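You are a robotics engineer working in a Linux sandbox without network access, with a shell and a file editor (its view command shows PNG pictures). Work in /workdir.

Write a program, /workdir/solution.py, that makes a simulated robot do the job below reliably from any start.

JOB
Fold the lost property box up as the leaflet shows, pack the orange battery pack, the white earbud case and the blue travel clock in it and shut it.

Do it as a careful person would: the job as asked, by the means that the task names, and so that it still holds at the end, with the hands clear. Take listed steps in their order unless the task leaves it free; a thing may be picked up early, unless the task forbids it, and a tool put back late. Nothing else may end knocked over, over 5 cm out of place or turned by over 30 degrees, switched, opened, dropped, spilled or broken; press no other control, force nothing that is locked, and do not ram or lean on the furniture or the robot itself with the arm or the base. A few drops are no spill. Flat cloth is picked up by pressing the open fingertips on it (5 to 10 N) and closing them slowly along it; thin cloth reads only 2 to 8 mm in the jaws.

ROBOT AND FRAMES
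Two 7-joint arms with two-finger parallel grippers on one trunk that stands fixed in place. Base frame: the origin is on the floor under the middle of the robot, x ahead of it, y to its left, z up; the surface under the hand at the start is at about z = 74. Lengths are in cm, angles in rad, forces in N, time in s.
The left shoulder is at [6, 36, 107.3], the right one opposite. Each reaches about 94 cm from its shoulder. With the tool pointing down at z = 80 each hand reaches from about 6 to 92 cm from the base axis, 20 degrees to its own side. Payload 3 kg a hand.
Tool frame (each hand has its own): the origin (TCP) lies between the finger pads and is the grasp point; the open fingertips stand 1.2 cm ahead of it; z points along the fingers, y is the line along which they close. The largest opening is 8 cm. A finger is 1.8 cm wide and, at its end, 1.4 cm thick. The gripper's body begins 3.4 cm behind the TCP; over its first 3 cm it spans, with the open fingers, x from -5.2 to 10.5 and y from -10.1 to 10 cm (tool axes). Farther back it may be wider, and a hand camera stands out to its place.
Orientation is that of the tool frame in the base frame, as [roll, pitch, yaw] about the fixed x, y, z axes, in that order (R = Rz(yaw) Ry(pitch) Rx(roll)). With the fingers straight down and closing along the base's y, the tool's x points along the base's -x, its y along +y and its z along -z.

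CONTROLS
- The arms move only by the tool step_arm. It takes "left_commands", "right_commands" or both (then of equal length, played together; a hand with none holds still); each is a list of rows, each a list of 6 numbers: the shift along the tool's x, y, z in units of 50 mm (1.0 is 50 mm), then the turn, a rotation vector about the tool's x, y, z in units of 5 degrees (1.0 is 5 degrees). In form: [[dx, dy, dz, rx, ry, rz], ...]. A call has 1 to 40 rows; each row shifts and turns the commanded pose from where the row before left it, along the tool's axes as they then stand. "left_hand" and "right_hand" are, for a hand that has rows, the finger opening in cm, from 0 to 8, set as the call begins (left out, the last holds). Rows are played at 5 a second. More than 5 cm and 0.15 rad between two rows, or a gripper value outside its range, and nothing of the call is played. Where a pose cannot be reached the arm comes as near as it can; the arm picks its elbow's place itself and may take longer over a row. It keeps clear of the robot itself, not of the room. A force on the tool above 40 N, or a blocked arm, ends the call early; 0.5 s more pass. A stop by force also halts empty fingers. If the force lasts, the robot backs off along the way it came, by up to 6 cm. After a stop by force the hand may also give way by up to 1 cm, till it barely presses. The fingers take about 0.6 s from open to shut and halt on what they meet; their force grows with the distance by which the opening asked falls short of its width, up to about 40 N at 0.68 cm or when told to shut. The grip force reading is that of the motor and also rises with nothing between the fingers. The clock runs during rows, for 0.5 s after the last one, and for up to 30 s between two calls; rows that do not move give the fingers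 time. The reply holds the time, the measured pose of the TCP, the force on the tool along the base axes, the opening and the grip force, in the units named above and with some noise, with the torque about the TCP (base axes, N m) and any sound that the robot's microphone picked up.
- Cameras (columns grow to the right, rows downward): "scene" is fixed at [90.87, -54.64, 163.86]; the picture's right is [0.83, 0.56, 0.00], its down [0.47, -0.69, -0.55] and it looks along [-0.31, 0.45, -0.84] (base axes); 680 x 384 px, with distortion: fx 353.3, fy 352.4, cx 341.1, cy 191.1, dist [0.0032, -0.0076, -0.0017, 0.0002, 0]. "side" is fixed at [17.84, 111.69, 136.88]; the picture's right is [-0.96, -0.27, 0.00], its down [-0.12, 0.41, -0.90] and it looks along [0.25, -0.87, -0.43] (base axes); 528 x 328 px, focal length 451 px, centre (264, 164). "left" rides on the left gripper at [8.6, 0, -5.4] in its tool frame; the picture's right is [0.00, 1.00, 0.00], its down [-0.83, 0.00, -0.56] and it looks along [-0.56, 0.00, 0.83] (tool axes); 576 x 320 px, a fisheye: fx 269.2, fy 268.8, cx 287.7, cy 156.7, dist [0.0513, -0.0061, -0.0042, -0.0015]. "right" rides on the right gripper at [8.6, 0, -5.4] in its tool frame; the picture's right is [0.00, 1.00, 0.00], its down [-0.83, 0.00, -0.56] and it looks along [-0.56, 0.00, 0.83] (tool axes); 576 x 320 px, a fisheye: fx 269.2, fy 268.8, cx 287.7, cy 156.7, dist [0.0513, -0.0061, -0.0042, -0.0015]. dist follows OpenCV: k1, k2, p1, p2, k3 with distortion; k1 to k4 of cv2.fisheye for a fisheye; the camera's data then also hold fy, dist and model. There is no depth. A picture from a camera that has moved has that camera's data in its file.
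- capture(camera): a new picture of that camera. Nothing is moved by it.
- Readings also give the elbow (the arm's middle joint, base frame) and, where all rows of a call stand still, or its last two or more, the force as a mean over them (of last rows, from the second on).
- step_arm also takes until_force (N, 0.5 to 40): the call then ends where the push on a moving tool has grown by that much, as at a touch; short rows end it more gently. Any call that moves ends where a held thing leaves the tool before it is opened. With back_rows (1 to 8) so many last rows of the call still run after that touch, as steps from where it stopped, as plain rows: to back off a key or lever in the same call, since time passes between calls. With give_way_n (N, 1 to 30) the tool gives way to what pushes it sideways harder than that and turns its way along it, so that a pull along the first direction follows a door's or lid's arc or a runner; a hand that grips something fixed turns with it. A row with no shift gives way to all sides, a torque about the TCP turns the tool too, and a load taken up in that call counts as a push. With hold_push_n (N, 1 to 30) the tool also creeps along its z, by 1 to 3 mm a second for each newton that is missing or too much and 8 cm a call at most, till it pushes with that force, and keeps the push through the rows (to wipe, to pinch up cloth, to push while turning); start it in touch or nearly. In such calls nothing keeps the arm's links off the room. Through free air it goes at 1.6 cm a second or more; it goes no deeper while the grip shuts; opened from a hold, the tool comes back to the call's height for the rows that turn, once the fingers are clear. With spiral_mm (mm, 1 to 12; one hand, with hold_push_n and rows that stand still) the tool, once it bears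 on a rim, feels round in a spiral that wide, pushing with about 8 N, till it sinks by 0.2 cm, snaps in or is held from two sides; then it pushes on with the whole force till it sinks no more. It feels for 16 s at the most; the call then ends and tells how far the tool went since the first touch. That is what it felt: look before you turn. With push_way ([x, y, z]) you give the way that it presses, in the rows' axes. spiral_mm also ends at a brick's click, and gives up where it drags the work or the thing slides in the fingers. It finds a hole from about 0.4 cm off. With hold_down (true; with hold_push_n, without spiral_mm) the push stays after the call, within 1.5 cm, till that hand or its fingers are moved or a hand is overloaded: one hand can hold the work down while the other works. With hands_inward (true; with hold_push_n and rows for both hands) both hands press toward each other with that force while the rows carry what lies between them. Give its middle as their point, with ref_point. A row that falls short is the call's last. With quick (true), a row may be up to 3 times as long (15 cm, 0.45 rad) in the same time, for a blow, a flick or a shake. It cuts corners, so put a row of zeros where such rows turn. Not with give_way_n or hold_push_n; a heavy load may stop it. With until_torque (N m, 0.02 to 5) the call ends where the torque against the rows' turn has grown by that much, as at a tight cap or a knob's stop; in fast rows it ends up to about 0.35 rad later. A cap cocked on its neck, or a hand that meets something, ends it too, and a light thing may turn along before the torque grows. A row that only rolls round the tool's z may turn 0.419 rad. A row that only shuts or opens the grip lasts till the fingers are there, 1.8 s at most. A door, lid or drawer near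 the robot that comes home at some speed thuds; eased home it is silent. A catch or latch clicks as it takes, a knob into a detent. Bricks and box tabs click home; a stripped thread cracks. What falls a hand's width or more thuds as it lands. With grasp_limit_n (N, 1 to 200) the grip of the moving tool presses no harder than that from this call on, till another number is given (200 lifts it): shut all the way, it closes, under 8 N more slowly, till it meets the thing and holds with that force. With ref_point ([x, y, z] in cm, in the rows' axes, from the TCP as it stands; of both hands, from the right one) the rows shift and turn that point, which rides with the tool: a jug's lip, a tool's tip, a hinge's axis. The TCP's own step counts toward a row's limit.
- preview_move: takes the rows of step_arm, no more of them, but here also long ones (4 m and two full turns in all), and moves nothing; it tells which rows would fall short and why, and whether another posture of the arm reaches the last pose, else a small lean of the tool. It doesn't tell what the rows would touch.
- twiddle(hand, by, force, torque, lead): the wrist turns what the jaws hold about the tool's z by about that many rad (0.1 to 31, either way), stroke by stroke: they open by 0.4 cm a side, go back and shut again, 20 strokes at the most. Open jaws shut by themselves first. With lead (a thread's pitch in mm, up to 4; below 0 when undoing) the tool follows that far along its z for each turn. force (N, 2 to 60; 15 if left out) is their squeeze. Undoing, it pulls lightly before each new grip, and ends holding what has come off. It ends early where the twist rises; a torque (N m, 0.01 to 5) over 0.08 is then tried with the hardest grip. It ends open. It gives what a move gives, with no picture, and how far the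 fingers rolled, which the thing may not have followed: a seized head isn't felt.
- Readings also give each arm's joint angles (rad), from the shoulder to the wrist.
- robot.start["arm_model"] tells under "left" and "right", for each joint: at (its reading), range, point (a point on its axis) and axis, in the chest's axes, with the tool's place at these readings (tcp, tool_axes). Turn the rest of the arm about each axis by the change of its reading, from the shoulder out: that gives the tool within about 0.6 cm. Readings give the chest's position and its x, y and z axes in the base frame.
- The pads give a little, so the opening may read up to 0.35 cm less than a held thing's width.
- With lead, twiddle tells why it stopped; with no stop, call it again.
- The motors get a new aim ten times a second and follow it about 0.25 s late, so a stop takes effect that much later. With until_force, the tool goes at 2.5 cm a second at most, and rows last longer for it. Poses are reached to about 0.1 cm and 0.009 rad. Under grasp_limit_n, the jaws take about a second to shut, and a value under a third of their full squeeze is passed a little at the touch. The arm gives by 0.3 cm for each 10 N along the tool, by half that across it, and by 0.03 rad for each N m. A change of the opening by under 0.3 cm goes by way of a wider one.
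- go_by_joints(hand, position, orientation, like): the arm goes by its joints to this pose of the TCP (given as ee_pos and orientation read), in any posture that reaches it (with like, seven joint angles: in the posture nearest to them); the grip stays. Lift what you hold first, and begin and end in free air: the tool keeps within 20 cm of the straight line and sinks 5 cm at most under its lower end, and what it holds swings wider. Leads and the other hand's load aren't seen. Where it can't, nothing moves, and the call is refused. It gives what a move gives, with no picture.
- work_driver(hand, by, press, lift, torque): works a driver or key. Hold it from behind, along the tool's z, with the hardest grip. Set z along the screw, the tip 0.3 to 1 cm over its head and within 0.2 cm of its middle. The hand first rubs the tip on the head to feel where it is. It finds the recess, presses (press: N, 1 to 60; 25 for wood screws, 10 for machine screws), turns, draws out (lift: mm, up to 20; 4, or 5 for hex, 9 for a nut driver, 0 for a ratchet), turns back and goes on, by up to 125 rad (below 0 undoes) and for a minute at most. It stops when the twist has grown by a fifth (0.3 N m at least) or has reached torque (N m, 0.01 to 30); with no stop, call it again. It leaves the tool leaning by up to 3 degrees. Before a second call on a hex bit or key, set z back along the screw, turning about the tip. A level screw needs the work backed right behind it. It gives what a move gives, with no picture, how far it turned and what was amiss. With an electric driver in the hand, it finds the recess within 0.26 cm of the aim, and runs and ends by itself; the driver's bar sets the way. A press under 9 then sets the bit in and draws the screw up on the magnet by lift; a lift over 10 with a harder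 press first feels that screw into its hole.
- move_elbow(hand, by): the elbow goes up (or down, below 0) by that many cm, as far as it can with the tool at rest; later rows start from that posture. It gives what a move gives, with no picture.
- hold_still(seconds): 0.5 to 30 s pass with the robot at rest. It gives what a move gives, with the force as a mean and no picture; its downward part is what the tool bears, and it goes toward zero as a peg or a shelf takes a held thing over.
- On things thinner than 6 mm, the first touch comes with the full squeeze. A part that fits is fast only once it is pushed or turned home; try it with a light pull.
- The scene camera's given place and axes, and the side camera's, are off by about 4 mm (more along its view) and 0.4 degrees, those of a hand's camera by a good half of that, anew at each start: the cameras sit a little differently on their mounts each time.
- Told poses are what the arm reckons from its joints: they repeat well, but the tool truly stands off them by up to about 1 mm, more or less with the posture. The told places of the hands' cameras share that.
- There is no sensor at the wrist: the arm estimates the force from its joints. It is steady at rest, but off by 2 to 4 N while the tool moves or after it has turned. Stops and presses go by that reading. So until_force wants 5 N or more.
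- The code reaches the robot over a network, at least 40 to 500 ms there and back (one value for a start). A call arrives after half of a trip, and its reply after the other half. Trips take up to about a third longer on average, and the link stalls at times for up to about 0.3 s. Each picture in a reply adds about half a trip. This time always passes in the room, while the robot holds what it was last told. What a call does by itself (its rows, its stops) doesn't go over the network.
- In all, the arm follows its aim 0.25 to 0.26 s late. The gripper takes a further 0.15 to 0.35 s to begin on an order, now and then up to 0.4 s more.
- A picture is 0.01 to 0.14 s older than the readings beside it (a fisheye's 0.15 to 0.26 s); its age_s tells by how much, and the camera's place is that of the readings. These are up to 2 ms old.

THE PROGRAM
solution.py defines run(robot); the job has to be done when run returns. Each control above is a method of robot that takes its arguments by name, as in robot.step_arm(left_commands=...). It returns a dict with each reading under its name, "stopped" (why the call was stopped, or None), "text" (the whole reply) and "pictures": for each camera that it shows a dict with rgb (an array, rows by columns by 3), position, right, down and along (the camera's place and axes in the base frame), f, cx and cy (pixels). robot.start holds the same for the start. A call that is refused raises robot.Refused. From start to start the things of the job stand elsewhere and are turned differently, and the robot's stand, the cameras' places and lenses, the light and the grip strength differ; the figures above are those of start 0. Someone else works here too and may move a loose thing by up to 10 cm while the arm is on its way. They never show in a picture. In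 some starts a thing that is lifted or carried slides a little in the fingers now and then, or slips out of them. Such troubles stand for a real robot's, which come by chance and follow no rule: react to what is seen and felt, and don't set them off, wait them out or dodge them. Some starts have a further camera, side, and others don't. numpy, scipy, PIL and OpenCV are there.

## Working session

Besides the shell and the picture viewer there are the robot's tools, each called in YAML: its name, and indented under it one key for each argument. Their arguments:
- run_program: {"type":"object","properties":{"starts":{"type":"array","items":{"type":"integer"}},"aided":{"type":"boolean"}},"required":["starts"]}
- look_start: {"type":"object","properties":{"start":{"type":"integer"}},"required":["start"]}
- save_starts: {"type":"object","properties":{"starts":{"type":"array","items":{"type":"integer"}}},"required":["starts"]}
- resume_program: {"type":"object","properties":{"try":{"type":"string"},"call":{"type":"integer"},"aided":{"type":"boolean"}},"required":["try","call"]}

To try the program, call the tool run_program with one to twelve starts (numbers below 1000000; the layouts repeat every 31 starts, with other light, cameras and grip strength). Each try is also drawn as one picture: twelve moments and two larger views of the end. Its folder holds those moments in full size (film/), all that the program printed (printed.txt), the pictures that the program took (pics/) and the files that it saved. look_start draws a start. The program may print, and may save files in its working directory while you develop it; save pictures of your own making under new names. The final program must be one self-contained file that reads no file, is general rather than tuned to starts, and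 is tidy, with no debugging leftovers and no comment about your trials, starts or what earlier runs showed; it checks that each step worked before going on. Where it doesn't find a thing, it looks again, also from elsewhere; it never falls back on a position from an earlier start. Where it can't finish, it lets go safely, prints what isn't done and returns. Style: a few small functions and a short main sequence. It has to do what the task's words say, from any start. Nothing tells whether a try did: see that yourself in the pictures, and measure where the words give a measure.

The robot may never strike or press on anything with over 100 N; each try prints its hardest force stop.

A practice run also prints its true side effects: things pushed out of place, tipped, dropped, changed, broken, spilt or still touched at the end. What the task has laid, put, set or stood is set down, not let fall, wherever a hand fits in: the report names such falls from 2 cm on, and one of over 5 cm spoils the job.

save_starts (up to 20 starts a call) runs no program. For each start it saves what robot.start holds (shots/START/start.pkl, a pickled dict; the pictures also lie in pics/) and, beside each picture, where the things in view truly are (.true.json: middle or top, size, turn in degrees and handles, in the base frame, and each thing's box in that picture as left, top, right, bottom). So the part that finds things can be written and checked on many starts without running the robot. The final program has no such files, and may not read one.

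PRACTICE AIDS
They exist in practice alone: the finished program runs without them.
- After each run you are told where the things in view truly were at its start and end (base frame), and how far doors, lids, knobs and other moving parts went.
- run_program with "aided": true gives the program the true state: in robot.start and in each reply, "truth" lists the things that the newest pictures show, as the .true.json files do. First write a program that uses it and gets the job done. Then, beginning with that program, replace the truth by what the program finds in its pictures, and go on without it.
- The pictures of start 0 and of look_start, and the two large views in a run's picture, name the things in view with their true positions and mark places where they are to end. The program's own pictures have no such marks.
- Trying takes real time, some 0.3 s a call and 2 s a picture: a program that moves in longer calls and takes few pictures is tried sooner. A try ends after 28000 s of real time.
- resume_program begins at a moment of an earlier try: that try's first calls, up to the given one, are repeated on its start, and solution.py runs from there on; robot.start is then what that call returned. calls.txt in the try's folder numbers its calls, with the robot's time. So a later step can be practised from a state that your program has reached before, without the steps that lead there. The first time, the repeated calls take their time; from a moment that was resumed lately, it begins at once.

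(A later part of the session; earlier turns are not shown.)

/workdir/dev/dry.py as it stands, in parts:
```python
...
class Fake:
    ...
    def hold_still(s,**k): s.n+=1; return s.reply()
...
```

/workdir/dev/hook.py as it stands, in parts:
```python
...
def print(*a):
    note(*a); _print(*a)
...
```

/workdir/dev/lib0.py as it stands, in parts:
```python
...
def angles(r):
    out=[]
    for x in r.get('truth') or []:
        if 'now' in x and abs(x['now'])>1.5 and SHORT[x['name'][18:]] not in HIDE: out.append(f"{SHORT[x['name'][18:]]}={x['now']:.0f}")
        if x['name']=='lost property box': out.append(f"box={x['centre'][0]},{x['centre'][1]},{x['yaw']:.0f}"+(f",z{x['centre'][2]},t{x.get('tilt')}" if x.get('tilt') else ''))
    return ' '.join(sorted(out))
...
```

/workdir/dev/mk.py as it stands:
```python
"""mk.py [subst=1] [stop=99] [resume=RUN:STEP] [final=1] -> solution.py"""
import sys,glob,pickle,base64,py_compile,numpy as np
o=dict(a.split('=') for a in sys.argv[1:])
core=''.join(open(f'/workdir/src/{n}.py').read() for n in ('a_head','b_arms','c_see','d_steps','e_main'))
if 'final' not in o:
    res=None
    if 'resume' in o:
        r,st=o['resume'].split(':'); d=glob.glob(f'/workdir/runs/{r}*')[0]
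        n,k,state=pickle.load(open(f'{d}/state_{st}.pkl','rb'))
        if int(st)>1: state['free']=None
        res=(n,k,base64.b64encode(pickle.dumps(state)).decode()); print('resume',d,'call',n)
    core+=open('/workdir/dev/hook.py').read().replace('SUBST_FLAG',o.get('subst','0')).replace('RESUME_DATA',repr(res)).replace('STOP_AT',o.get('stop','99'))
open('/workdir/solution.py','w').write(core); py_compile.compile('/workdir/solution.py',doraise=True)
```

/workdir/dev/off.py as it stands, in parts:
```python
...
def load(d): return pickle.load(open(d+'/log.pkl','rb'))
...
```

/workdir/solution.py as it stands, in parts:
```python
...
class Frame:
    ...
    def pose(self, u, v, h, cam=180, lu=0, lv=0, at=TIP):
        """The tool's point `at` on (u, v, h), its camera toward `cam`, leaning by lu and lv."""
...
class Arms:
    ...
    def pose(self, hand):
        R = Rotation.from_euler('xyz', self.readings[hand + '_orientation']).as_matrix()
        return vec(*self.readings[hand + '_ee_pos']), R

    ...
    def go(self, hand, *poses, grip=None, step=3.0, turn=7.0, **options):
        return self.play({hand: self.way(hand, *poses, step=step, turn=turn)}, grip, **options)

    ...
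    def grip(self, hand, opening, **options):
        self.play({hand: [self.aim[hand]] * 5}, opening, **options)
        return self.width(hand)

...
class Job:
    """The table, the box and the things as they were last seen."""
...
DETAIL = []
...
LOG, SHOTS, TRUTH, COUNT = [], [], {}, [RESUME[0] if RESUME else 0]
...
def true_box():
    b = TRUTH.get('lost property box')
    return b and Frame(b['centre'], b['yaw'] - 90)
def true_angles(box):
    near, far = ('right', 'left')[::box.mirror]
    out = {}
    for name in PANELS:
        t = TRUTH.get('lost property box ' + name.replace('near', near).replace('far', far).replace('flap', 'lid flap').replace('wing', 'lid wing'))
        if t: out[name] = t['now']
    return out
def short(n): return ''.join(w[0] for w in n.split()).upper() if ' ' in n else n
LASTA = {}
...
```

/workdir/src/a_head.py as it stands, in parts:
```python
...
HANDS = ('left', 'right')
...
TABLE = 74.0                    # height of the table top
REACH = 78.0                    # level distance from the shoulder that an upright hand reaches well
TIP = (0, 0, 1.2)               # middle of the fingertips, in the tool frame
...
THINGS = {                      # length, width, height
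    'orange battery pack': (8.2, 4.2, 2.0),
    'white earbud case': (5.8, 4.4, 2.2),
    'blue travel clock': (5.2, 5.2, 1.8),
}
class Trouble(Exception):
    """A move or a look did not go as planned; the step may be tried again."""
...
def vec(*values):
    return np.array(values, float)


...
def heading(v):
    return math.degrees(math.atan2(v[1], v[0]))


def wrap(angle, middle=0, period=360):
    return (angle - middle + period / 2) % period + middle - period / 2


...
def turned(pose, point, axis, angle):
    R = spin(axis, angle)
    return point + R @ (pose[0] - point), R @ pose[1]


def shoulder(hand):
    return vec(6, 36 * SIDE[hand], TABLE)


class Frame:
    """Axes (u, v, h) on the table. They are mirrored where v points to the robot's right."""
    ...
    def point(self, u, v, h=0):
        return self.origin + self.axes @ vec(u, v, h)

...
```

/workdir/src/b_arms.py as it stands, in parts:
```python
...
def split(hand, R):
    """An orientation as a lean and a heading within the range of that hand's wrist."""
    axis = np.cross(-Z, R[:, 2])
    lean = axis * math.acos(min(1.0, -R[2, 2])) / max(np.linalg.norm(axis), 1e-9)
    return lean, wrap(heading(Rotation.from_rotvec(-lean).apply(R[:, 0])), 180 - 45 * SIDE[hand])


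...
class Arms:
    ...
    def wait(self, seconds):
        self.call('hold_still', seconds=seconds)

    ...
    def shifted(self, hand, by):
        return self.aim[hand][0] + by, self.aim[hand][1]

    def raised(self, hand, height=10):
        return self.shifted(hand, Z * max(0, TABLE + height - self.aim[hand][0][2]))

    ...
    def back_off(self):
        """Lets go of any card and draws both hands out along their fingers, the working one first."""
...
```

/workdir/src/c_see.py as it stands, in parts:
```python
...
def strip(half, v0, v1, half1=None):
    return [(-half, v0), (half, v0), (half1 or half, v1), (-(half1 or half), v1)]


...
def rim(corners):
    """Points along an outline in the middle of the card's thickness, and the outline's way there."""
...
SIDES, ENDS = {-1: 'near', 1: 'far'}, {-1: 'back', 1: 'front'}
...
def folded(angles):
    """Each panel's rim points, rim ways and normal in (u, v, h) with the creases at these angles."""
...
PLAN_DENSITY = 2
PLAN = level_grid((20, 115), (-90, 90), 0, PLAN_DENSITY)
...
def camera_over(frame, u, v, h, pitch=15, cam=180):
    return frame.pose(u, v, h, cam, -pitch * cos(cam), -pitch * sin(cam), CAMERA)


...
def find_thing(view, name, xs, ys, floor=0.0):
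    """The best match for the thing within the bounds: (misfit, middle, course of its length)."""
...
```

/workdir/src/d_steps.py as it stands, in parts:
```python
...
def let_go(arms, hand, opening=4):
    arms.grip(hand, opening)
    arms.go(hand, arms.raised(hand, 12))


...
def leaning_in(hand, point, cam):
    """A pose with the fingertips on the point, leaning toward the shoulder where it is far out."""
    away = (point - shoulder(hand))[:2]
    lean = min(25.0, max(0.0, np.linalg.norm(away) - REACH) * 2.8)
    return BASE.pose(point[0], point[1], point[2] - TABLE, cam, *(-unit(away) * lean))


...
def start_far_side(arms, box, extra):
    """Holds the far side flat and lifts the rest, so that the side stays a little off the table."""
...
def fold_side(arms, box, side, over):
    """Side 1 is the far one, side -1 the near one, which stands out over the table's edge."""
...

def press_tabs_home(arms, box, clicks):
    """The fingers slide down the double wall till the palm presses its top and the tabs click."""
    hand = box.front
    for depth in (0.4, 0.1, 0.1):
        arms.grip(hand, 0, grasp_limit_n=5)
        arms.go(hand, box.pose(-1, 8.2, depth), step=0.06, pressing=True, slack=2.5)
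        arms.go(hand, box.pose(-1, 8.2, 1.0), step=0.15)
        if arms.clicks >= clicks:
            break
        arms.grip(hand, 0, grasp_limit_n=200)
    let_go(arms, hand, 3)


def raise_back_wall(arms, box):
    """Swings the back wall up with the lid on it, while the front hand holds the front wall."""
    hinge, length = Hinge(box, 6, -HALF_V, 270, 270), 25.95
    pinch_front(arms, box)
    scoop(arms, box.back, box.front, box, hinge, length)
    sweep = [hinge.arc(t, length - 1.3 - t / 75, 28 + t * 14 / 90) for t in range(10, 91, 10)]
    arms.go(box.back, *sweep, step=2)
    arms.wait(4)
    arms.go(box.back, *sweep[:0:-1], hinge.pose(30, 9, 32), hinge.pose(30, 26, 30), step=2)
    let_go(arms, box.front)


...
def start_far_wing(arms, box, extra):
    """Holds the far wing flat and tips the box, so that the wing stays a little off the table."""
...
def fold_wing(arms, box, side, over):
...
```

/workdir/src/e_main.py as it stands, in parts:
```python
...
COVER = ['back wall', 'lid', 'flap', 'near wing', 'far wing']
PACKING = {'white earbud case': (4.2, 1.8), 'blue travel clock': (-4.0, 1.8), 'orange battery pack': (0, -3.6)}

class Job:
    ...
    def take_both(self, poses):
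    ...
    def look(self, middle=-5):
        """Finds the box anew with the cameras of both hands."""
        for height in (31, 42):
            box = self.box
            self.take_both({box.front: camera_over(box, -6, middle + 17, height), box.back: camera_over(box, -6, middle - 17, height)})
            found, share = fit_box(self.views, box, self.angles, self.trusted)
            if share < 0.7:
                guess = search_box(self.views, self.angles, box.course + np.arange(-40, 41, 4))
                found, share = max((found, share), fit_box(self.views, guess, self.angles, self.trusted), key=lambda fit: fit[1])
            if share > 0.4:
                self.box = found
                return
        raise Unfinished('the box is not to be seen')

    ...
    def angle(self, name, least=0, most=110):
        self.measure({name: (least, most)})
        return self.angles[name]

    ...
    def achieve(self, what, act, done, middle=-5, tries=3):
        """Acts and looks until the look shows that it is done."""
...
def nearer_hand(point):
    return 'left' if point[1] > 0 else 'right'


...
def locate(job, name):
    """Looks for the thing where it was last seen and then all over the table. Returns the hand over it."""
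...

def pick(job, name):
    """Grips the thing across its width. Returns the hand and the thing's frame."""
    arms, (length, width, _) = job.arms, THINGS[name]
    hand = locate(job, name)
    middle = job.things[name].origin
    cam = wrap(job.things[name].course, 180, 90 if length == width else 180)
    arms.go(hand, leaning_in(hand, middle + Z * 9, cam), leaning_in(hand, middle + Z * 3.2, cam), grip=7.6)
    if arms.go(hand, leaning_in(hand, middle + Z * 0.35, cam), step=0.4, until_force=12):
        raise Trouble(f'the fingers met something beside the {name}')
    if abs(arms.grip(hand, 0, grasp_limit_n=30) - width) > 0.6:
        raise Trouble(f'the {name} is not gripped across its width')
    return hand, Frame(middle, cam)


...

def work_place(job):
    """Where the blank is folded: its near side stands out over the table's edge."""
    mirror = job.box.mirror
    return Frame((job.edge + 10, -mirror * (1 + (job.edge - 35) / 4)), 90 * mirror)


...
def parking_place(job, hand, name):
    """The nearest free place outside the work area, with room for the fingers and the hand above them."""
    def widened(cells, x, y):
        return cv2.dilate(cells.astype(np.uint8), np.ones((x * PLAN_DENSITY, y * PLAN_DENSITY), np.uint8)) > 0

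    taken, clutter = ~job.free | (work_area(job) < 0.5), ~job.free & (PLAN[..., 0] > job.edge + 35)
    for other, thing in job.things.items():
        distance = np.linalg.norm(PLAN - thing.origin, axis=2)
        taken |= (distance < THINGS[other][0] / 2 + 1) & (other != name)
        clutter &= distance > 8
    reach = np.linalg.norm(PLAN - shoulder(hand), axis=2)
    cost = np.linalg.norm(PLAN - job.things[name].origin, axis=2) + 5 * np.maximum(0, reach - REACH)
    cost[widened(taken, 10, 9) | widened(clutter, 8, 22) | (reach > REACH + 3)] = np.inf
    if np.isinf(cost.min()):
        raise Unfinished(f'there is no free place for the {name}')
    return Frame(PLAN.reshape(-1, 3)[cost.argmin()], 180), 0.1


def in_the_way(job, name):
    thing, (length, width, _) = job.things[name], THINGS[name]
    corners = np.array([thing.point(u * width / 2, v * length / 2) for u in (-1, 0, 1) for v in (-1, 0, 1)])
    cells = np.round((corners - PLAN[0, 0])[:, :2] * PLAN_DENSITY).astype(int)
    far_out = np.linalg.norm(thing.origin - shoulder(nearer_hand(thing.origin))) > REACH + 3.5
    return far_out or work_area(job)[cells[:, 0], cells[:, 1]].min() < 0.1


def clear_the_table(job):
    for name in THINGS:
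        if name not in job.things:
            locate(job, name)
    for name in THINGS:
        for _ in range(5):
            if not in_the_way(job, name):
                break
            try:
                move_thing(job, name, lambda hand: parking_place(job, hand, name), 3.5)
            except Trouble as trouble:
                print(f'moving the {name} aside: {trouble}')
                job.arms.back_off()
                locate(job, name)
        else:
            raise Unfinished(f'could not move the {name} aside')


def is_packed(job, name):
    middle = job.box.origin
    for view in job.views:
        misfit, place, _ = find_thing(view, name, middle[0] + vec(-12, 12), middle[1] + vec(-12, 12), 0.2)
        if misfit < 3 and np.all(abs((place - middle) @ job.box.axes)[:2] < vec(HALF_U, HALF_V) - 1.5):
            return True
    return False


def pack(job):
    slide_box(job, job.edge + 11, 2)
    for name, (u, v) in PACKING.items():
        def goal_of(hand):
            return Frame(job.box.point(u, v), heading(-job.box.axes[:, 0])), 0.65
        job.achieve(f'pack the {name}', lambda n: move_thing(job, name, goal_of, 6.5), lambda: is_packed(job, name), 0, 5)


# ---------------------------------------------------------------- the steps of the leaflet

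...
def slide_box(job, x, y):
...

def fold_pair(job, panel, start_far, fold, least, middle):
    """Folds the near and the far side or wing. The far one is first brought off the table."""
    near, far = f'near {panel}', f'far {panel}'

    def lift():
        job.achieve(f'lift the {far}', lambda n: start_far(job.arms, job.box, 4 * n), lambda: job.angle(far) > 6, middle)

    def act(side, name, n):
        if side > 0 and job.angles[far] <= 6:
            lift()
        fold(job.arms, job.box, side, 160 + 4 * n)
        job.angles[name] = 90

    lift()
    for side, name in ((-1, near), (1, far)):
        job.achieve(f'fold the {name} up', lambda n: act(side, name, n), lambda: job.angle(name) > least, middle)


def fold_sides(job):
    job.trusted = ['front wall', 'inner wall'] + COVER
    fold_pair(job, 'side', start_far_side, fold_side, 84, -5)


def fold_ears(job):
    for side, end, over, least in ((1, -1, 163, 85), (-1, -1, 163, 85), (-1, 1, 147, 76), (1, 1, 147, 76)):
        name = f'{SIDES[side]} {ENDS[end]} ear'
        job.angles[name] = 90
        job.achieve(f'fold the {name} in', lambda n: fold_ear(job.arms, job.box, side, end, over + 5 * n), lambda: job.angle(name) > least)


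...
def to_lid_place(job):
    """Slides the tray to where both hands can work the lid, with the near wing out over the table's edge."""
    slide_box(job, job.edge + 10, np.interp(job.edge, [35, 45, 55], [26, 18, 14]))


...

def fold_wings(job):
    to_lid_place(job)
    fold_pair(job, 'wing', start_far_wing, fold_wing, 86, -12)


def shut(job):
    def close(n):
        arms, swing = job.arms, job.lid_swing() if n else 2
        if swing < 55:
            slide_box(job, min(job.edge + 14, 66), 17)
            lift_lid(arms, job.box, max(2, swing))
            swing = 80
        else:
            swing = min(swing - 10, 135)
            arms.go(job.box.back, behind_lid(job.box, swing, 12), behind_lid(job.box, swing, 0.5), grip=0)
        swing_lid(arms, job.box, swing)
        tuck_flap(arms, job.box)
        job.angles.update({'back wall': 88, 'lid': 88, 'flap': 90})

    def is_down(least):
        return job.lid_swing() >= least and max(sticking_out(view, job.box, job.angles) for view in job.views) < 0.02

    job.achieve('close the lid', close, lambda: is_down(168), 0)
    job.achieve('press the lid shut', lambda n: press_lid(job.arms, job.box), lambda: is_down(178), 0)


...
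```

```bash
cd /workdir && cat > tmp/t8.py <<'E'
exec(open('/workdir/dev/off.py').read())
for d in [d for a in sys.argv[1:] for d in sorted(glob.glob(f'runs/{a}*'))]:
    L,S=load(d); out=d[5:]+': '; seen=set()
    for n,tag,name,args,r in L:
        for h in HANDS:
            if name=='step_arm' and args.get(h+'_hand')==0 and 'grasp_limit_n' in args:
                key=(tag.split('/')[-2 if tag.endswith('pinch') else -1],args['grasp_limit_n'],h)
                if key in seen: continue
                seen.add(key); out+=f" {key[0][:11]}/{key[1]}{h[0]} w{r[h+'_gripper_width']} g{r[h+'_grasp_force']:.0f};"
    print(out)
E
python3 tmp/t8.py 038 039
```

```text
038_start1:  pick/30r w4.18 g30; pinch_side/200l w0.16 g37; pinch_side/200r w0.16 g37; roll_inner_/30l w0.6 g36; press_tabs_/5l w0.62 g36; pinch_front/200l w0.62 g37; pick/30l w5.22 g27;
038_start12:  pick/30r w4.17 g28; pinch_side/200r w0.16 g35; pinch_side/200l w0.16 g35; roll_inner_/30r w0.61 g33; press_tabs_/5r w0.61 g33; pinch_front/200r w0.63 g36; pick/30l w5.14 g27;
038_start18:  pick/30r w4.16 g28; pinch_side/200l w0.16 g28; pinch_side/200r w0.16 g28; roll_inner_/30l w0.62 g17; press_tabs_/5l w0.62 g17; pinch_front/200l w0.65 g28; pick/30l w5.13 g28;
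038_start3:  pick/30r w0.0 g18; pinch_side/200l w0.19 g23; pinch_side/200r w0.17 g23; roll_inner_/30l w0.63 g18; press_tabs_/5l w0.63 g19; pinch_front/200l w0.65 g23;
039_start25:  pick/30r w4.2 g31; pinch_side/200l w0.17 g31; pinch_side/200r w0.17 g31; roll_inner_/30l w0.63 g18; press_tabs_/5l w0.63 g18; pinch_front/200l w0.63 g31; pick/30l w5.14 g31;
039_start26:  pick/30l w5.13 g30; pinch_side/200r w0.16 g30; pinch_side/200l w0.16 g30; roll_inner_/30r w0.62 g25; press_tabs_/5r w0.62 g25; pinch_front/200r w0.64 g31; pick/30r w4.37 g30;
039_start3:  pick/30r w4.37 g23; pinch_side/200l w0.19 g23; pinch_side/200r w0.17 g23; roll_inner_/30l w0.63 g17; press_tabs_/5l w0.63 g17; pinch_front/200l w0.65 g23; pick/30l w5.14 g23;
039_start4:  pick/30r w4.17 g29; pick/30l w5.15 g27; pinch_side/200l w0.17 g37; pinch_side/200r w0.17 g37; roll_inner_/30l w0.62 g35; press_tabs_/5l w0.62 g35; press_tabs_/200l w0.62 g35; pinch_front/200l w0.62 g37;
```

```bash
cd /workdir && cat > dev/x.py <<'E'
"""x.py FILE: solution.py = core + hook helpers + experiment body (defines body(job))"""
import sys,subprocess
subprocess.run(['python3','/workdir/dev/mk.py']+sys.argv[2:],check=True)
s=open('/workdir/solution.py').read()
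s+='''
def state(job, tag=''):
    t = true_box(); A = true_angles(t); ch = {n: a for n, a in A.items() if abs(a - LASTA.get(n, -99)) > 0.9}; LASTA.update(ch)
    r = job.arms.readings; h = (job.arms.last_moved or ['left'])[0]
    p, R = job.arms.pose(h)
    print(tag, (p + R[:, 2] * 1.2 - t.origin) @ t.axes, 'F', np.round(r[h + '_wrist_force']), r[h + '_gripper_width'], r[h + '_grasp_force'], *[f'{short(n)}={a:.0f}' for n, a in ch.items()])
'''+open(sys.argv[1]).read()+'''
def run(robot):
    robot.start = robot.hold_still(seconds=0.5)
    TRUTH.update({x['name']: x for x in robot.start.get('truth') or []})
    job = Job(robot); job.box = true_box(); job.angles = true_angles(job.box)
    try:
        body(job)
    finally:
        pickle.dump((LOG, SHOTS), open('log.pkl', 'wb'))
        open('detail.txt', 'w').write('\\n'.join(DETAIL) + '\\n')
'''
open('/workdir/solution.py','w').write(s)
E
cat > tmp/x1.py <<'E'
def body(job):
    arms, box = job.arms, job.box; hand = box.front; arms.last_moved = [hand]
    state(job, 'start')
    arms.grip(hand, 0.5, grasp_limit_n=200); state(job, 'grip')
    for h in (1.5, 1.1, 0.8, 0.6, 0.4, 0.2):
        arms.go(hand, box.pose(-1, 8.2, h), step=0.06, pressing=True, slack=2.5); state(job, h)
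        if arms.clicks: break
E
python3 dev/x.py tmp/x1.py; sed -n 284,290p runs/039_start4/calls.txt | cut -c1-120
```

```text
284 588.3 s step_arm
285 590.4 s step_arm
286 592.1 s step_arm
287 596.7 s step_arm
288 598.4 s step_arm
289 604.1 s step_arm
290 605.5 s step_arm
```

resume_program:
  try: "039_start4"
  call: 287
  aided: true

```text
start 4: the program ran to its end; ended at 610 s after 8 calls; force stops 0; side effects: parcel front is still touched; parcel inner is still touched; picture: runs/040_start4/film.png
truly, at the start (base frame, cm): lost property box middle [65.6, -3.8, 74.1], turned -171.0 degrees; orange battery pack middle [78.1, -29.5, 75.2], turned 101.0 degrees; lost property box inside top [65.7, -3.9, 74.2], turned -171.0 degrees; white earbud case middle [55.1, -33.8, 75.2], turned -54.0 degrees; blue travel clock middle [61.8, 34.0, 74.9], turned -132.0 degrees; lost property box right lid wing middle [57.9, -27.4, 74.1], turned to -0.0 degrees (shut 90.0, open 0.0); lost property box lid flap middle [70.7, -35.5, 74.1], turned to 0.0 degrees (shut 90.0, open 0.0); lost property box lid middle [69.0, -25.3, 74.1], turned to -0.0 degrees (shut 90.0, open 0.0); lost property box right back ear middle [55.3, -16.5, 74.1], turned to 0.0 degrees (shut 90.0, open 0.0); lost property box right front ear middle [51.9, 5.3, 74.1], turned to -0.0 degrees (shut 90.0, open 0.0); lost property box inner wall middle [63.0, 12.7, 74.1], turned to -0.0 degrees (shut 90.0, open 0.0); lost property box back wall middle [67.4, -14.7, 74.1], turned to -0.0 degrees (shut 90.0, open 0.0); lost property box wall top middle [63.5, 10.0, 74.1], turned to -0.0 degrees (shut 90.0, open 0.0); lost property box front wall middle [63.9, 7.2, 74.1],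 turned to -0.0 degrees (shut 90.0, open 0.0); lost property box left lid wing middle [80.3, -23.9, 74.1], turned to 0.0 degrees (shut 90.0, open 0.0); lost property box right side middle [53.6, -5.7, 74.1], turned to -0.0 degrees (shut 90.0, open 0.0)
truly, at the end (base frame, cm): lost property box middle [56.3, -3.2, 74.1], turned 175.0 degrees; orange battery pack middle [76.3, -43.4, 75.0], turned -179.0 degrees; lost property box inside top [56.3, -3.3, 74.2], turned 175.0 degrees; white earbud case middle [51.3, -45.5, 75.1], turned 1.0 degrees; blue travel clock middle [52.7, 40.3, 74.9], turned -90.0 degrees; lost property box inner wall middle [57.0, 4.8, 76.8], turned to 95.0 degrees (shut 90.0, open 0.0); lost property box front wall middle [57.0, 5.2, 76.7], turned to 90.1 degrees (shut 90.0, open 0.0); lost property box wall top middle [57.0, 5.0, 79.3], turned to 85.6 degrees (shut 90.0, open 0.0); lost property box right front ear middle [50.3, 5.6, 76.7], turned to 89.7 degrees (shut 90.0, open 0.0); lost property box left front ear middle [63.7, 4.4, 76.7], turned to 89.7 degrees (shut 90.0, open 0.0); lost property box right side middle [46.7, -2.4, 76.7], turned to 89.1 degrees (shut 90.0, open 0.0); lost property box left side middle [65.9, -4.0, 76.7], turned to 89.8 degrees (shut 90.0, open 0.0); lost property box right back ear middle [48.8, -10.8, 76.7], turned to 90.4 degrees (shut 90.0, open 0.0); lost property box left back ear middle [62.4, -11.9, 76.7], turned to 90.7 degrees (shut 90.0, open 0.0); lost property box back wall middle [55.4, -14.2, 74.1], turned to -0.0 degrees (shut 90.0, open 0.0); lost property box lid flap middle [53.6, -35.2, 74.1], turned to 0.4 degrees (shut 90.0, open 0.0)
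truly, parts that move: lost property box right lid wing turns from 90 (shut) to 0 (open) degrees: -0 at the start, -0 to 0.1 on the way, 0.1 at the end; lost property box lid flap turns from 90 (shut) to 0 (open) degrees: 0 at the start, 0 to 0.5 on the way, 0.4 at the end; lost property box lid turns from 90 (shut) to 0 (open) degrees: -0 at the start, -1.3 to 4.6 on the way, 0 at the end; lost property box right back ear turns from 90 (shut) to 0 (open) degrees: 0 at the start, -27.7 to 158.7 on the way, 90.4 at the end; lost property box right front ear turns from 90 (shut) to 0 (open) degrees: -0 at the start, -27.7 to 139.4 on the way, 89.7 at the end; lost property box inner wall turns from 90 (shut) to 0 (open) degrees: -0 at the start, -0 to 106.6 on the way, 95 at the end; lost property box back wall turns from 90 (shut) to 0 (open) degrees: -0 at the start, -0.3 to 11.5 on the way, -0 at the end; lost property box wall top turns from 90 (shut) to 0 (open) degrees: -0 at the start, -0 to 99.3 on the way, 85.6 at the end
start [-0.99  8.19  1.85] F [ 0. -0.  0.] 0.62 34.4 FW=90 WT=74 IW=106 BW=0 flap=0 NS=89 NBE=90 NFE=90 FS=90 FBE=91 FFE=90
grip [-0.99  8.19  1.85] F [ 0. -0.  0.] 0.62 35.3
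1.5 [-0.98  8.18  1.85] F [-3.  2. 10.] 0.62 34.8
1.1 [-0.97  8.26  1.85] F [-6.  4. 18.] 0.62 35.0
0.8 [-1.03  8.24  1.84] F [-7.  4. 25.] 0.62 34.6
0.6 [-1.    8.23  1.83] F [-9.  4. 28.] 0.62 35.0 WT=75 IW=105
0.4 [-0.98  8.22  1.81] F [-11.   7.  32.] 0.62 35.1 WT=78 IW=103
0.2 [-0.95  8.21  1.74] F [-12.   8.  33.] 0.62 35.1 WT=85 IW=95
```

```bash
cd /workdir && grep -n -i "left the tool\|slip\|not gripped\|met something" runs/03[4-9]*/detail.txt runs/03[4-9]*/printed.txt | grep -i "move_thing\|pack\|aside\|pick" | cut -c1-230 | sort -u | head -20; cat runs/039_start26/detail.txt | sed -n '/pack/,$p' | cut -c1-200 | head -30
```

```text
runs/035_start0/printed.txt:18:  !![386] pack/move_thing: stopped in row 13 (right hand): the held thing left the tool; the commanded pose is now the measured one
runs/035_start0/printed.txt:19:pack the white earbud case: stopped in row 13 (right hand): the held thing left the tool; the commanded pose is now the measured one
runs/035_start0/printed.txt:23:pack the white earbud case: the white earbud case is not gripped across its width
runs/036_start12/printed.txt:17:  !![224] fold_front/act/aside: stopped in row 5 (right hand): the held thing left the tool; the commanded pose is now the measured one
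runs/038_start3/detail.txt:3:moving the white earbud case aside: the white earbud case is not gripped across its width
runs/038_start3/printed.txt:1:moving the white earbud case aside: the white earbud case is not gripped across its width
runs/039_start26/detail.txt:38:  !![366] pack/move_thing: stopped in row 23 (right hand): the held thing left the tool; the commanded pose is now the measured one
runs/039_start26/detail.txt:39:pack the white earbud case: stopped in row 23 (right hand): the held thing left the tool; the commanded pose is now the measured one
runs/039_start26/printed.txt:1:pack the white earbud case: stopped in row 23 (right hand): the held thing left the tool; the commanded pose is now the measured one
runs/039_start4/detail.txt:4:moving the white earbud case aside: the white earbud case is not gripped across its width
runs/039_start4/printed.txt:1:moving the white earbud case aside: the white earbud case is not gripped across its width
[356] pack/slide_box box=[55.5 -1.9],-90 err=[0.17 0.02],0.5
[361] white at [ 81.71 -48.62],150 err=[0.01 0.08],1
  !![366] pack/move_thing: stopped in row 23 (right hand): the held thing left the tool; the commanded pose is now the measured one
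pack the white earbud case: stopped in row 23 (right hand): the held thing left the tool; the commanded pose is now the measured one
[378] pack box=[55.5 -1.9],-90 err=[-0.17 -0.03],0.6
   white packed: seen False true False [15.81 25.4   1.1 ]
[397] white at [ 71.28 -27.09],162 err=[-0.12  0.01],-0
[413] pack box=[55.5 -1.9],-90 err=[-0.19  0.  ],0.6
   white packed: seen True true True [4.27 1.74 1.3 ]
[418] blue  at [51.2 43. ],90 err=[0.1 0. ],0
[433] pack box=[55.5 -1.9],-90 err=[-0.19  0.  ],0.7
   blue  packed: seen True true True [-4.13  1.85  1.1 ]
[438] orang at [ 85.75 -37.2 ],50 err=[-0.05 -0.  ],0
[453] pack box=[55.5 -1.9],-90 err=[-0.19 -0.01],0.6
   orang packed: seen True true True [-0.07 -3.69  1.2 ]
[466] shut/close/slide_box box=[ 59. -17.],-90 err=[ 0.13 -0.01],0.1
[491] shut box=[ 59.1 -16.9],-91 err=[-0.04 -0.09],0.7 BW=88 lid=89 flap=90 NBE=90 FBE=90
    back wall: 86 (88) lid: 91 (89) [0.01 0.  ]
[502] shut box=[ 59.1 -16.9],-91 err=[-0.04 -0.06],0.7 lid=92 flap=87
    back wall: 86 (88) lid: 94 (92) [0.01 0.  ]
The box is folded, packed and shut.
```

```bash
cd /workdir && cp -r src tmp/src_039 && python3 - <<'E'
import re
def sub(f,a,b):
    s=open(f).read(); assert s.count(a)==1,(f,a,s.count(a)); open(f,'w').write(s.replace(a,b))
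D,M='src/d_steps.py','src/e_main.py'
s=open(D).read(); a=s.index('def press_tabs_home'); b=s.index('def raise_back_wall')
s=s[:a]+'''def press_tabs_home(arms, box, clicks):
    """The fingers push the double wall down, and slide on till the palm presses it, till the tabs click."""
    hand = box.front
    for depth in (0.5, 0.25, 0.1, 0.1):
        arms.grip(hand, 0, grasp_limit_n=5)
        try:
            arms.go(hand, box.pose(-1, 8.2, depth), step=0.05, pressing=True, slack=2.5)
            if arms.clicks < clicks:
                arms.wait(6)
            arms.go(hand, (arms.pose(hand)[0], arms.aim[hand][1]), step=0.15)
        except Trouble as trouble:
            print(f'pressing the tabs home: {trouble}')
        if arms.clicks >= clicks:
            break
        arms.grip(hand, 0, grasp_limit_n=200)
    let_go(arms, hand, 3)


'''+s[b:]
open(D,'w').write(s)

sub(M,"""PACKING = {'white earbud case': (4.2, 1.8), 'blue travel clock': (-4.0, 1.8), 'orange battery pack': (0, -3.6)}""",
"""PACKING = {'white earbud case': (4.2, 1.5), 'blue travel clock': (-4.0, 1.5), 'orange battery pack': (0, -4.2)}""")
sub(M,"""        for height in (31, 42):
            box = self.box
            self.take_both({box.front: camera_over(box, -6, middle + 17, height), box.back: camera_over(box, -6, middle - 17, height)})
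""","""        for height in (31, 42, 36):
            box = self.box
            try:
                self.take_both({box.front: camera_over(box, -6, middle + 17, height), box.back: camera_over(box, -6, middle - 17, height)})
            except Trouble as trouble:
                print(f'looking for the box: {trouble}')
                self.arms.back_off()
                continue
""")
s=open(M).read(); a=s.index('def pick('); b=s.index('def work_place')
s=s[:a]+'''def outline(job, name):
    length, width, _ = THINGS[name]
    return job.things[name].place(rim(strip(width / 2, -length / 2, length / 2))[0])


def best_grip(job, name):
    """The camera's heading, the span and the opening of the grip that leaves the fingers most room."""
    thing, (length, width, _) = job.things[name], THINGS[name]
    card = job.box.place(np.vstack([points for points, _, _ in folded(job.angles).values()]))
    obstacles = [(card[card[:, 2] > TABLE + 1], 2.8)] + [(outline(job, other), 1.5) for other in job.things if other != name]

    def gap(cam, span):
        frame, room = Frame(thing.origin, cam), 1.6
        for points, finger in obstacles:
            across, along, _ = abs((points - frame.origin) @ frame.axes).T
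            room = across[along < 1.4].min(initial=span / 2 + finger + room) - span / 2 - finger
        return room

    course = wrap(thing.course, 180, 90 if length == width else 180)
    grips = [(course, width)] + [(wrap(course + 90, 180, 180), length)] * (length < 7)
    cam, span = max(grips, key=lambda grip: min(0.6, gap(*grip)))
    return cam, span, min(7.6, span + 2 * max(0.35, gap(cam, span)))


def pick(job, name):
    """Grips the thing, as low as the walls of the box let the hand come. Returns the hand and the grip's frame."""
    arms, hand = job.arms, locate(job, name)
    middle, (cam, span, opening) = job.things[name].origin, best_grip(job, name)
    arms.go(hand, leaning_in(hand, middle + Z * 9, cam), leaning_in(hand, middle + Z * 5.8, cam), grip=opening)
    if arms.go(hand, leaning_in(hand, middle + Z * 0.35, cam), step=0.4, until_force=12):
        if arms.pose(hand)[0][2] > TABLE + 1.3 + TIP[2]:
            raise Trouble(f'the fingers met something beside the {name}')
        arms.go(hand, arms.shifted(hand, Z * 0.2))
    if abs(arms.grip(hand, 0, grasp_limit_n=30) - span) > 0.6:
        raise Trouble(f'the {name} is not gripped where it was seen')
    return hand, Frame(middle, cam)


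def move_thing(job, name, goal_of, high, low):
    """Carries the thing to the frame that `goal_of` gives for the hand. The heights are those of the fingertips."""
    arms = job.arms
    hand, held = pick(job, name)
    goal = goal_of(hand)
    turn = wrap(goal.course - held.course)
    p, R = turned(arms.aim[hand], held.origin, Z, turn)
    p = p + goal.origin - held.origin + Z * (TABLE + TIP[2] - p[2])
    arms.go(hand, arms.shifted(hand, Z * 2), step=0.5)
    try:
        arms.go(hand, arms.raised(hand, high + TIP[2]), (p + Z * high, R), step=2, holding=True)
    finally:
        job.things[name] = Frame(arms.pose(hand)[0], job.things[name].course + turn)
    if arms.width(hand) < THINGS[name][1] - 1:
        raise Trouble(f'the {name} has slipped out')
    arms.go(hand, (p + Z * 3.6, R))
    arms.go(hand, (p + Z * low, R), step=0.3, until_force=12)
    arms.grip(hand, arms.width(hand) + 0.9, grasp_limit_n=200)
    arms.go(hand, arms.raised(hand, 12))


'''+s[b:]
a=s.index('def is_packed('); b=s.index('# ---------------------------------------------------------------- the steps')
s=s[:a]+'''def is_packed(job, name):
    place = job.box.point(*PACKING[name])
    matches = [find_thing(view, name, place[0] + vec(-9, 9), place[1] + vec(-9, 9), 0.2) for view in job.views]
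    return any(misfit < 3 and np.linalg.norm(middle - place) < 1.6 for misfit, middle, _ in matches)


def pack(job):
    def place(hand):
        return Frame(job.box.point(*PACKING[name]), heading(-job.box.axes[:, 0]))

    slide_box(job, job.edge + 11, 2)
    for name in 2 * list(PACKING):
        if not is_packed(job, name):
            job.achieve(f'pack the {name}', lambda n: move_thing(job, name, place, 7, 1), lambda: is_packed(job, name), 0, 5)


'''+s[b:]
a=s.index('def fold_pair('); b=s.index('def fold_ears(')
s=s[:a]+'''def fold_sides(job):
    job.trusted = ['front wall', 'inner wall'] + COVER
    job.achieve('lift the far side', lambda n: start_far_side(job.arms, job.box, 4 * n), lambda: job.angle('far side') > 5)
    for side in SIDES:
        name = f'{SIDES[side]} side'
        job.angles[name] = 90
        job.achieve(f'fold the {name} up', lambda n: fold_side(job.arms, job.box, side, 160 + 4 * n), lambda: job.angle(name) > 84)


'''+s[b:]
a=s.index('def fold_wings('); b=s.index('def shut(')
s=s[:a]+'''def fold_wings(job):
    def fold(n):
        to_lid_place(job)
        if side > 0 and job.angles.get(name, 0) < 30:
            start_far_wing(job.arms, job.box, 4 * n)
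            job.look(-12)
        fold_wing(job.arms, job.box, side, 160 + 4 * n)
        job.angles[name] = 90

    for side in (1, -1):
        name = f'{SIDES[side]} wing'
        job.achieve(f'fold the {name} up', fold, lambda: job.angle(name) > 86, -12)


'''+s[b:]
open(M,'w').write(s)
sub(M,"return Frame(PLAN.reshape(-1, 3)[cost.argmin()], 180), 0.1","return Frame(PLAN.reshape(-1, 3)[cost.argmin()], 180)")
sub(M,"parking_place(job, hand, name), 3.5)","parking_place(job, hand, name), 3.9, 0.45)")
sub(M,"""    thing, (length, width, _) = job.things[name], THINGS[name]
    corners = np.array([thing.point(u * width / 2, v * length / 2) for u in (-1, 0, 1) for v in (-1, 0, 1)])
    cells = np.round((corners - PLAN[0, 0])[:, :2] * PLAN_DENSITY).astype(int)
    far_out = np.linalg.norm(thing.origin - shoulder(nearer_hand(thing.origin))) > REACH + 3.5
""","""    middle = job.things[name].origin
    cells = np.round((outline(job, name) - PLAN[0, 0])[:, :2] * PLAN_DENSITY).astype(int)
    far_out = np.linalg.norm(middle - shoulder(nearer_hand(middle))) > REACH + 3.5
""")
E
cat dev/dryrun.py; sed -n 1,118p dev/dry.py | head -130
```

```text
import sys; sys.path.insert(0,'/workdir/dev')
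import dry, numpy as np
exec(''.join(open(f'/workdir/src/{n}.py').read() for n in ('a_head','b_arms','c_see','d_steps','e_main')))
def setup(edge,m,near=2.0):
    global job
    R=dry.Fake(edge,near=near); job=Job(R); job.edge=edge
    job.box=Frame((edge+12,5),90*m+10)
    return job
Job.take=lambda s,h:None
def _look(s,middle=-5):
    box=s.box; s.take_both({box.front: camera_over(box, -6, middle + 17, 31), box.back: camera_over(box, -6, middle - 17, 31)})
Job.look=_look
def _ach(s,what,act,done,middle=-5,tries=3):
    s.arms.robot.tag=what; act(0)
    if 'blank' in what: s.box=Frame(work_place(s).origin+X*0.8,work_place(s).course)
    s.look(middle)
    if 'lift the' in what: s.angles[what[9:]]=10
Job.achieve=_ach
Job.lid_swing=lambda j,s=1:33
Job.measure=lambda j,r:None
fit_box=lambda *a,**k:(None,0)
_g=Arms.grip
def _grip(s,h,o,**k):
    import traceback
    names=[f.name for f in traceback.extract_stack()]
    w=0.6 if 'pinch_front' in names or 'roll_inner_wall' in names else 0.15
    if 'pick' in names: w=sys._getframe(1).f_locals['width']
    return _g(s,h,max(o,w) if o==0 else o,**k)
Arms.grip=_grip
def look_at_thing(job,hand,name,point,height=27,_f=look_at_thing):
    global find_thing
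    find_thing=lambda *a:(0,job.things[name].origin,job.things[name].course)
    return _f(job,hand,name,point,height)
if __name__=='__main__':
    edge,m=int(sys.argv[1]),int(sys.argv[2]); job=setup(edge,m)
    job.things={'orange battery pack':Frame((edge+30,-30),30),'white earbud case':Frame((edge+8,-48),120),'blue travel clock':Frame((edge+18,48),60)}
    only=sys.argv[3:] 
    for what,step in STEPS[2:]:
        if only and step.__name__ not in only:
            job.box=work_place(job) if step in (bring_blank,fold_sides,fold_ears,fold_front) else Frame((edge+10,(20-.3*(edge-35))*m),90*m) if step!=pack else Frame((min(edge+14,66),17*m),90*m)
            job.look(); continue
        step(job)
    print('== edge',edge,m)
    for (t,k),v in job.arms.robot.report.items(): print(' ',t,v[1])
"""Fake robot: replays rows through IK and reports reach, joint margins and arm-arm clearance."""
import numpy as np, pickle, math
from scipy.spatial.transform import Rotation as Rot
S0=pickle.load(open('/workdir/shots/0/start.pkl','rb'))
NULL=0.0; LINK=2.5
CH=np.array([0,0,107.29])
class Arm:
    def __init__(s,h):
        m=S0['arm_model'][h]; s.at=np.array(m['at']); s.lim=np.array(m['range']); s.pt=np.array(m['point'])+CH
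        s.ax=np.array(m['axis']); s.ax/=np.linalg.norm(s.ax,axis=1)[:,None]
        s.tcp=np.array(m['tcp'])+CH; s.R0=Rot.from_matrix(np.array(m['tool_axes']).T).as_matrix(); s.q=s.at.copy()
        s.pref=np.array([0,0.2,0,2.0,0,0.9,0])
    def fk(s,q):
        R=np.eye(3); t=np.zeros(3); P=[];A=[]
        Rs=Rot.from_rotvec(s.ax*(q-s.at)[:,None]).as_matrix()
        for i in range(7):
            P.append(R@s.pt[i]+t); A.append(R@s.ax[i])
            t=t+R@(s.pt[i]-Rs[i]@s.pt[i]); R=R@Rs[i]
        return R@s.tcp+t,R@s.R0,np.array(P),np.array(A)
    def ik(s,p,R,iters=25):
        q=s.q.copy()
        for it in range(iters):
            x,Q,P,A=s.fk(q)
            e=np.r_[(p-x)/30,Rot.from_matrix(R@Q.T).as_rotvec()]
            if it>2 and np.linalg.norm(e)<5e-4: break
            J=np.vstack([np.cross(A,x-P).T/30,A.T])
            Ji=J.T@np.linalg.inv(J@J.T+1e-3*np.eye(6))
            lo=np.maximum(0,0.4-(q-s.lim[:,0])); hi=np.maximum(0,0.4-(s.lim[:,1]-q))
            g=(NULL*np.array([0,0,-q[2],0,-q[4],0,0])+0.5*(lo-hi)) if it<3 else np.zeros(7)
            q=np.clip(q+np.clip(Ji@e+(np.eye(7)-Ji@J)@g,-.3,.3),s.lim[:,0],s.lim[:,1])
        s.q=q; x,Q,P,A=s.fk(q); s.P=P; s.A=A
        return np.linalg.norm(p-x), np.linalg.norm(Rot.from_matrix(R@Q.T).as_rotvec())
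def boxes(w):
    return [((-3.2,-10.2,-12.6),(3.2,10.2,-4.6)),((-2.4,-10.2,-4.6),(2.4,10.2,-3.4)),((-5.6,-2.2,-9.5),(-2,2.2,-4.2)),((6.6,-1.5,-7.4),(10.6,1.5,-3.4)),((3,-.7,-11),(8,.7,-6.5)),
            ((-1,w/2,-3.4),(1,w/2+2,1.2)),((-1,-w/2-2,-3.4),(1,-w/2,1.2))]
_c={}
def pts(w):
    w=round(w,1)
    if w not in _c:
        out=[]
        for lo,hi in boxes(w):
            g=[np.linspace(a,b,max(2,int((b-a)/1.3)+1)) for a,b in zip(lo,hi)]
            G=np.stack(np.meshgrid(*g),-1).reshape(-1,3); out.append(G[(np.isclose(G,lo)|np.isclose(G,hi)).any(1)])
        _c[w]=np.vstack(out)
    return _c[w]
def caps(a,p,R):
    z=R[:,2]; P,A=a.P,a.A; side=-A[5]*np.sign(a.ax[5][1]*a.pt[0][1]); f=A[4]*np.sign(A[4]@(P[4]-P[3])); w=P[4]
    return [(p-z*13,p-z*25,4.8),(p-z*21,w,4.8),(w-side*1,w+side*8.3,4.8),(w+side*8.5,w-f*17+side*5,3.6),(w-f*17,w-f*27,5.8),(w-f*27,P[3],6),(P[3]-A[3]*5,P[3]+A[3]*5,6),(P[3],P[2],6),(P[2],P[0],6.5)]
def links(arms,poses):
    t=np.linspace(0,1,9)[:,None]; S=[]
    for h in ('left','right'):
        c=caps(arms[h],*poses[h]); S.append((np.vstack([A*(1-t)+B*t for A,B,r in c]),np.repeat([r for A,B,r in c],9)))
    D=np.linalg.norm(S[0][0][:,None]-S[1][0][None],axis=2)-S[0][1][:,None]-S[1][1][None]
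    i,j=np.unravel_index(D.argmin(),D.shape); return D.min(),(int(i//9),int(j//9))
def sdf(a,p,R,w,X):
    L=(X-p)@R; d=np.full(len(X),99.)
    for lo,hi in boxes(w):
        e=np.maximum(np.array(lo)-L,L-np.array(hi)); d=np.minimum(d,np.linalg.norm(np.maximum(e,0),axis=1)+np.minimum(e.max(1),0))
    for A,B,r in caps(a,p,R):
        t=np.clip((X-A)@(B-A)/((B-A)@(B-A)),0,1); d=np.minimum(d,np.linalg.norm(X-A-t[:,None]*(B-A),axis=1)-r)
    return d
class Refused(Exception): pass
class Fake:
    Refused=Refused
    def __init__(s,edge=45,start=None,near=2.0,verbose=True):
        st=start or S0
        s.arm={h:Arm(h) for h in ('left','right')}; s.edge=edge; s.n=0; s.near=near; s.tag=''; s.report={}; s.worst={}
        s.p={h:(np.array(st[h+'_ee_pos']),Rot.from_euler('xyz',st[h+'_orientation']).as_matrix()) for h in s.arm}
        s.w={h:8.0 for h in s.arm}
        for h in s.arm: s.arm[h].ik(*s.p[h])
        s.start=s.reply()
    def reply(s,stopped=None):
        r={'stopped':stopped,'text':'','pictures':{},'truth':[]}
        for h,(p,R) in s.p.items():
            r.update({h+'_ee_pos':list(p),h+'_orientation':list(Rot.from_matrix(R).as_euler('xyz')),h+'_wrist_force':[0,0,0],h+'_wrist_torque':[0,0,0],h+'_gripper_width':s.w[h],h+'_grasp_force':0,h+'_joint angles':list(s.arm[h].q)})
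        return r
    def clearance(s):
        d=99
        for h,o in (('left','right'),('right','left')):
            p,R=s.p[h]
            d=min(d,sdf(s.arm[o],*s.p[o],s.w[o],pts(s.w[h])@R.T+p).min())
        return d
    def hold_still(s,**k): s.n+=1; return s.reply()
    def go_by_joints(s,hand,position,orientation,like):
        s.arm[hand].q=np.array(like); s.arm[hand].ik(*s.p[hand]); return s.reply()
    def capture(s,camera): s.n+=1; return {'pictures':{camera:None},'stopped':None,'text':''}
    def step_arm(s,**k):
        import traceback
        s.n+=1; rows={h:k[h+'_commands'] for h in s.arm if h+'_commands' in k}
        for h in rows:
            if h+'_hand' in k: s.w[h]=k[h+'_hand']
        n=len(next(iter(rows.values()))); assert n<=40
        worst={'links':99,'clear':99,'reach':0,'lim':9,'low':99}; info={}; stopped=None
        for i in range(n):
            for h in rows:
                r=np.array(rows[h][i]); p,R=s.p[h]
                if np.linalg.norm(r[:3])>1.0001 or np.linalg.norm(r[3:])*math.radians(5)>0.15: raise Refused(f'row {i} too long {r.round(2)}')
                p,R=p+R@r[:3]*5,R@Rot.from_rotvec(r[3:]*math.radians(5)).as_matrix()
                X=pts(s.w[h])@R.T+p; on=X[:,0]>s.edge
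                low=X[on,2].min()-74 if on.any() else 99
                if 'hold_push_n' in k and low<2: p=p-np.array([0,0,low-0.2])
                if 'until_force' in k and low<0: p=p-np.array([0,0,low]); stopped='touch'; low=0
                s.p[h]=(p,R); e,a=s.arm[h].ik(p,R); q=s.arm[h].q
                m=np.minimum(q-s.arm[h].lim[:,0],s.arm[h].lim[:,1]-q); m[3]=min(m[3],q[3]-0.5)
                if e+10*a>worst['reach']: worst['reach']=e+10*a; info['reach']=(h,i)
                if m.min()<worst['lim']: worst['lim']=m.min(); info['lim']=(h,i,f'q{m.argmin()+1}={q[m.argmin()]:.2f}')
                if low<worst['low']: worst['low']=low; info['low']=(h,i)
            c,pair=links(s.arm,s.p)
            if c<worst['links']: worst['links']=c; info['links']=(i,pair)
            c=s.clearance()
            if c<worst['clear']: worst['clear']=c; info['clear']=i
            if stopped: break
        fr=[f for f in traceback.extract_stack()[:-1] if f.name not in ('call','play','go','both','grip','_grip','press','<lambda>','_ach','<module>','act','let_go','ease_up','pinch','reach_under','take_both')]
        for k,bad in (('links',worst['links']<LINK),('clear',worst['clear']<s.near),('reach',worst['reach']>0.15),('lim',worst['lim']<0.08),('low',worst['low']<-0.6)):
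            key=(s.tag,k); v=worst[k]*(-1 if k=='reach' else 1)
            if bad and (key not in s.report or v<s.report[key][0]): s.report[key]=(v,f'{k}={worst[k]:.2f} {info[k]}/{n} @'+'/'.join(f'{f.name}:{f.lineno}' for f in fr[-2:]))
        s.worst={k:min(s.worst.get(k,99),worst[k]*(-1 if k=='reach' else 1)) for k in worst}
        return s.reply(stopped)
```

```bash
cd /workdir && sed -i "s/f_locals\['width'\]/f_locals['span']/" dev/dryrun.py && sed -i "s/^Job.measure=lambda j,r:None/Job.measure=lambda j,r:None\n_P=[0]\ndef is_packed(j,n):\n    _P[0]+=1; return _P[0]>3/" dev/dryrun.py && (timeout 500 python3 dev/dryrun.py 35 1 fold_wings pack & timeout 500 python3 dev/dryrun.py 55 1 fold_wings pack; wait) 2>&1 | cut -c1-170
python3 dev/mk.py
```

```text
== edge 55 1
== edge 35 1
```

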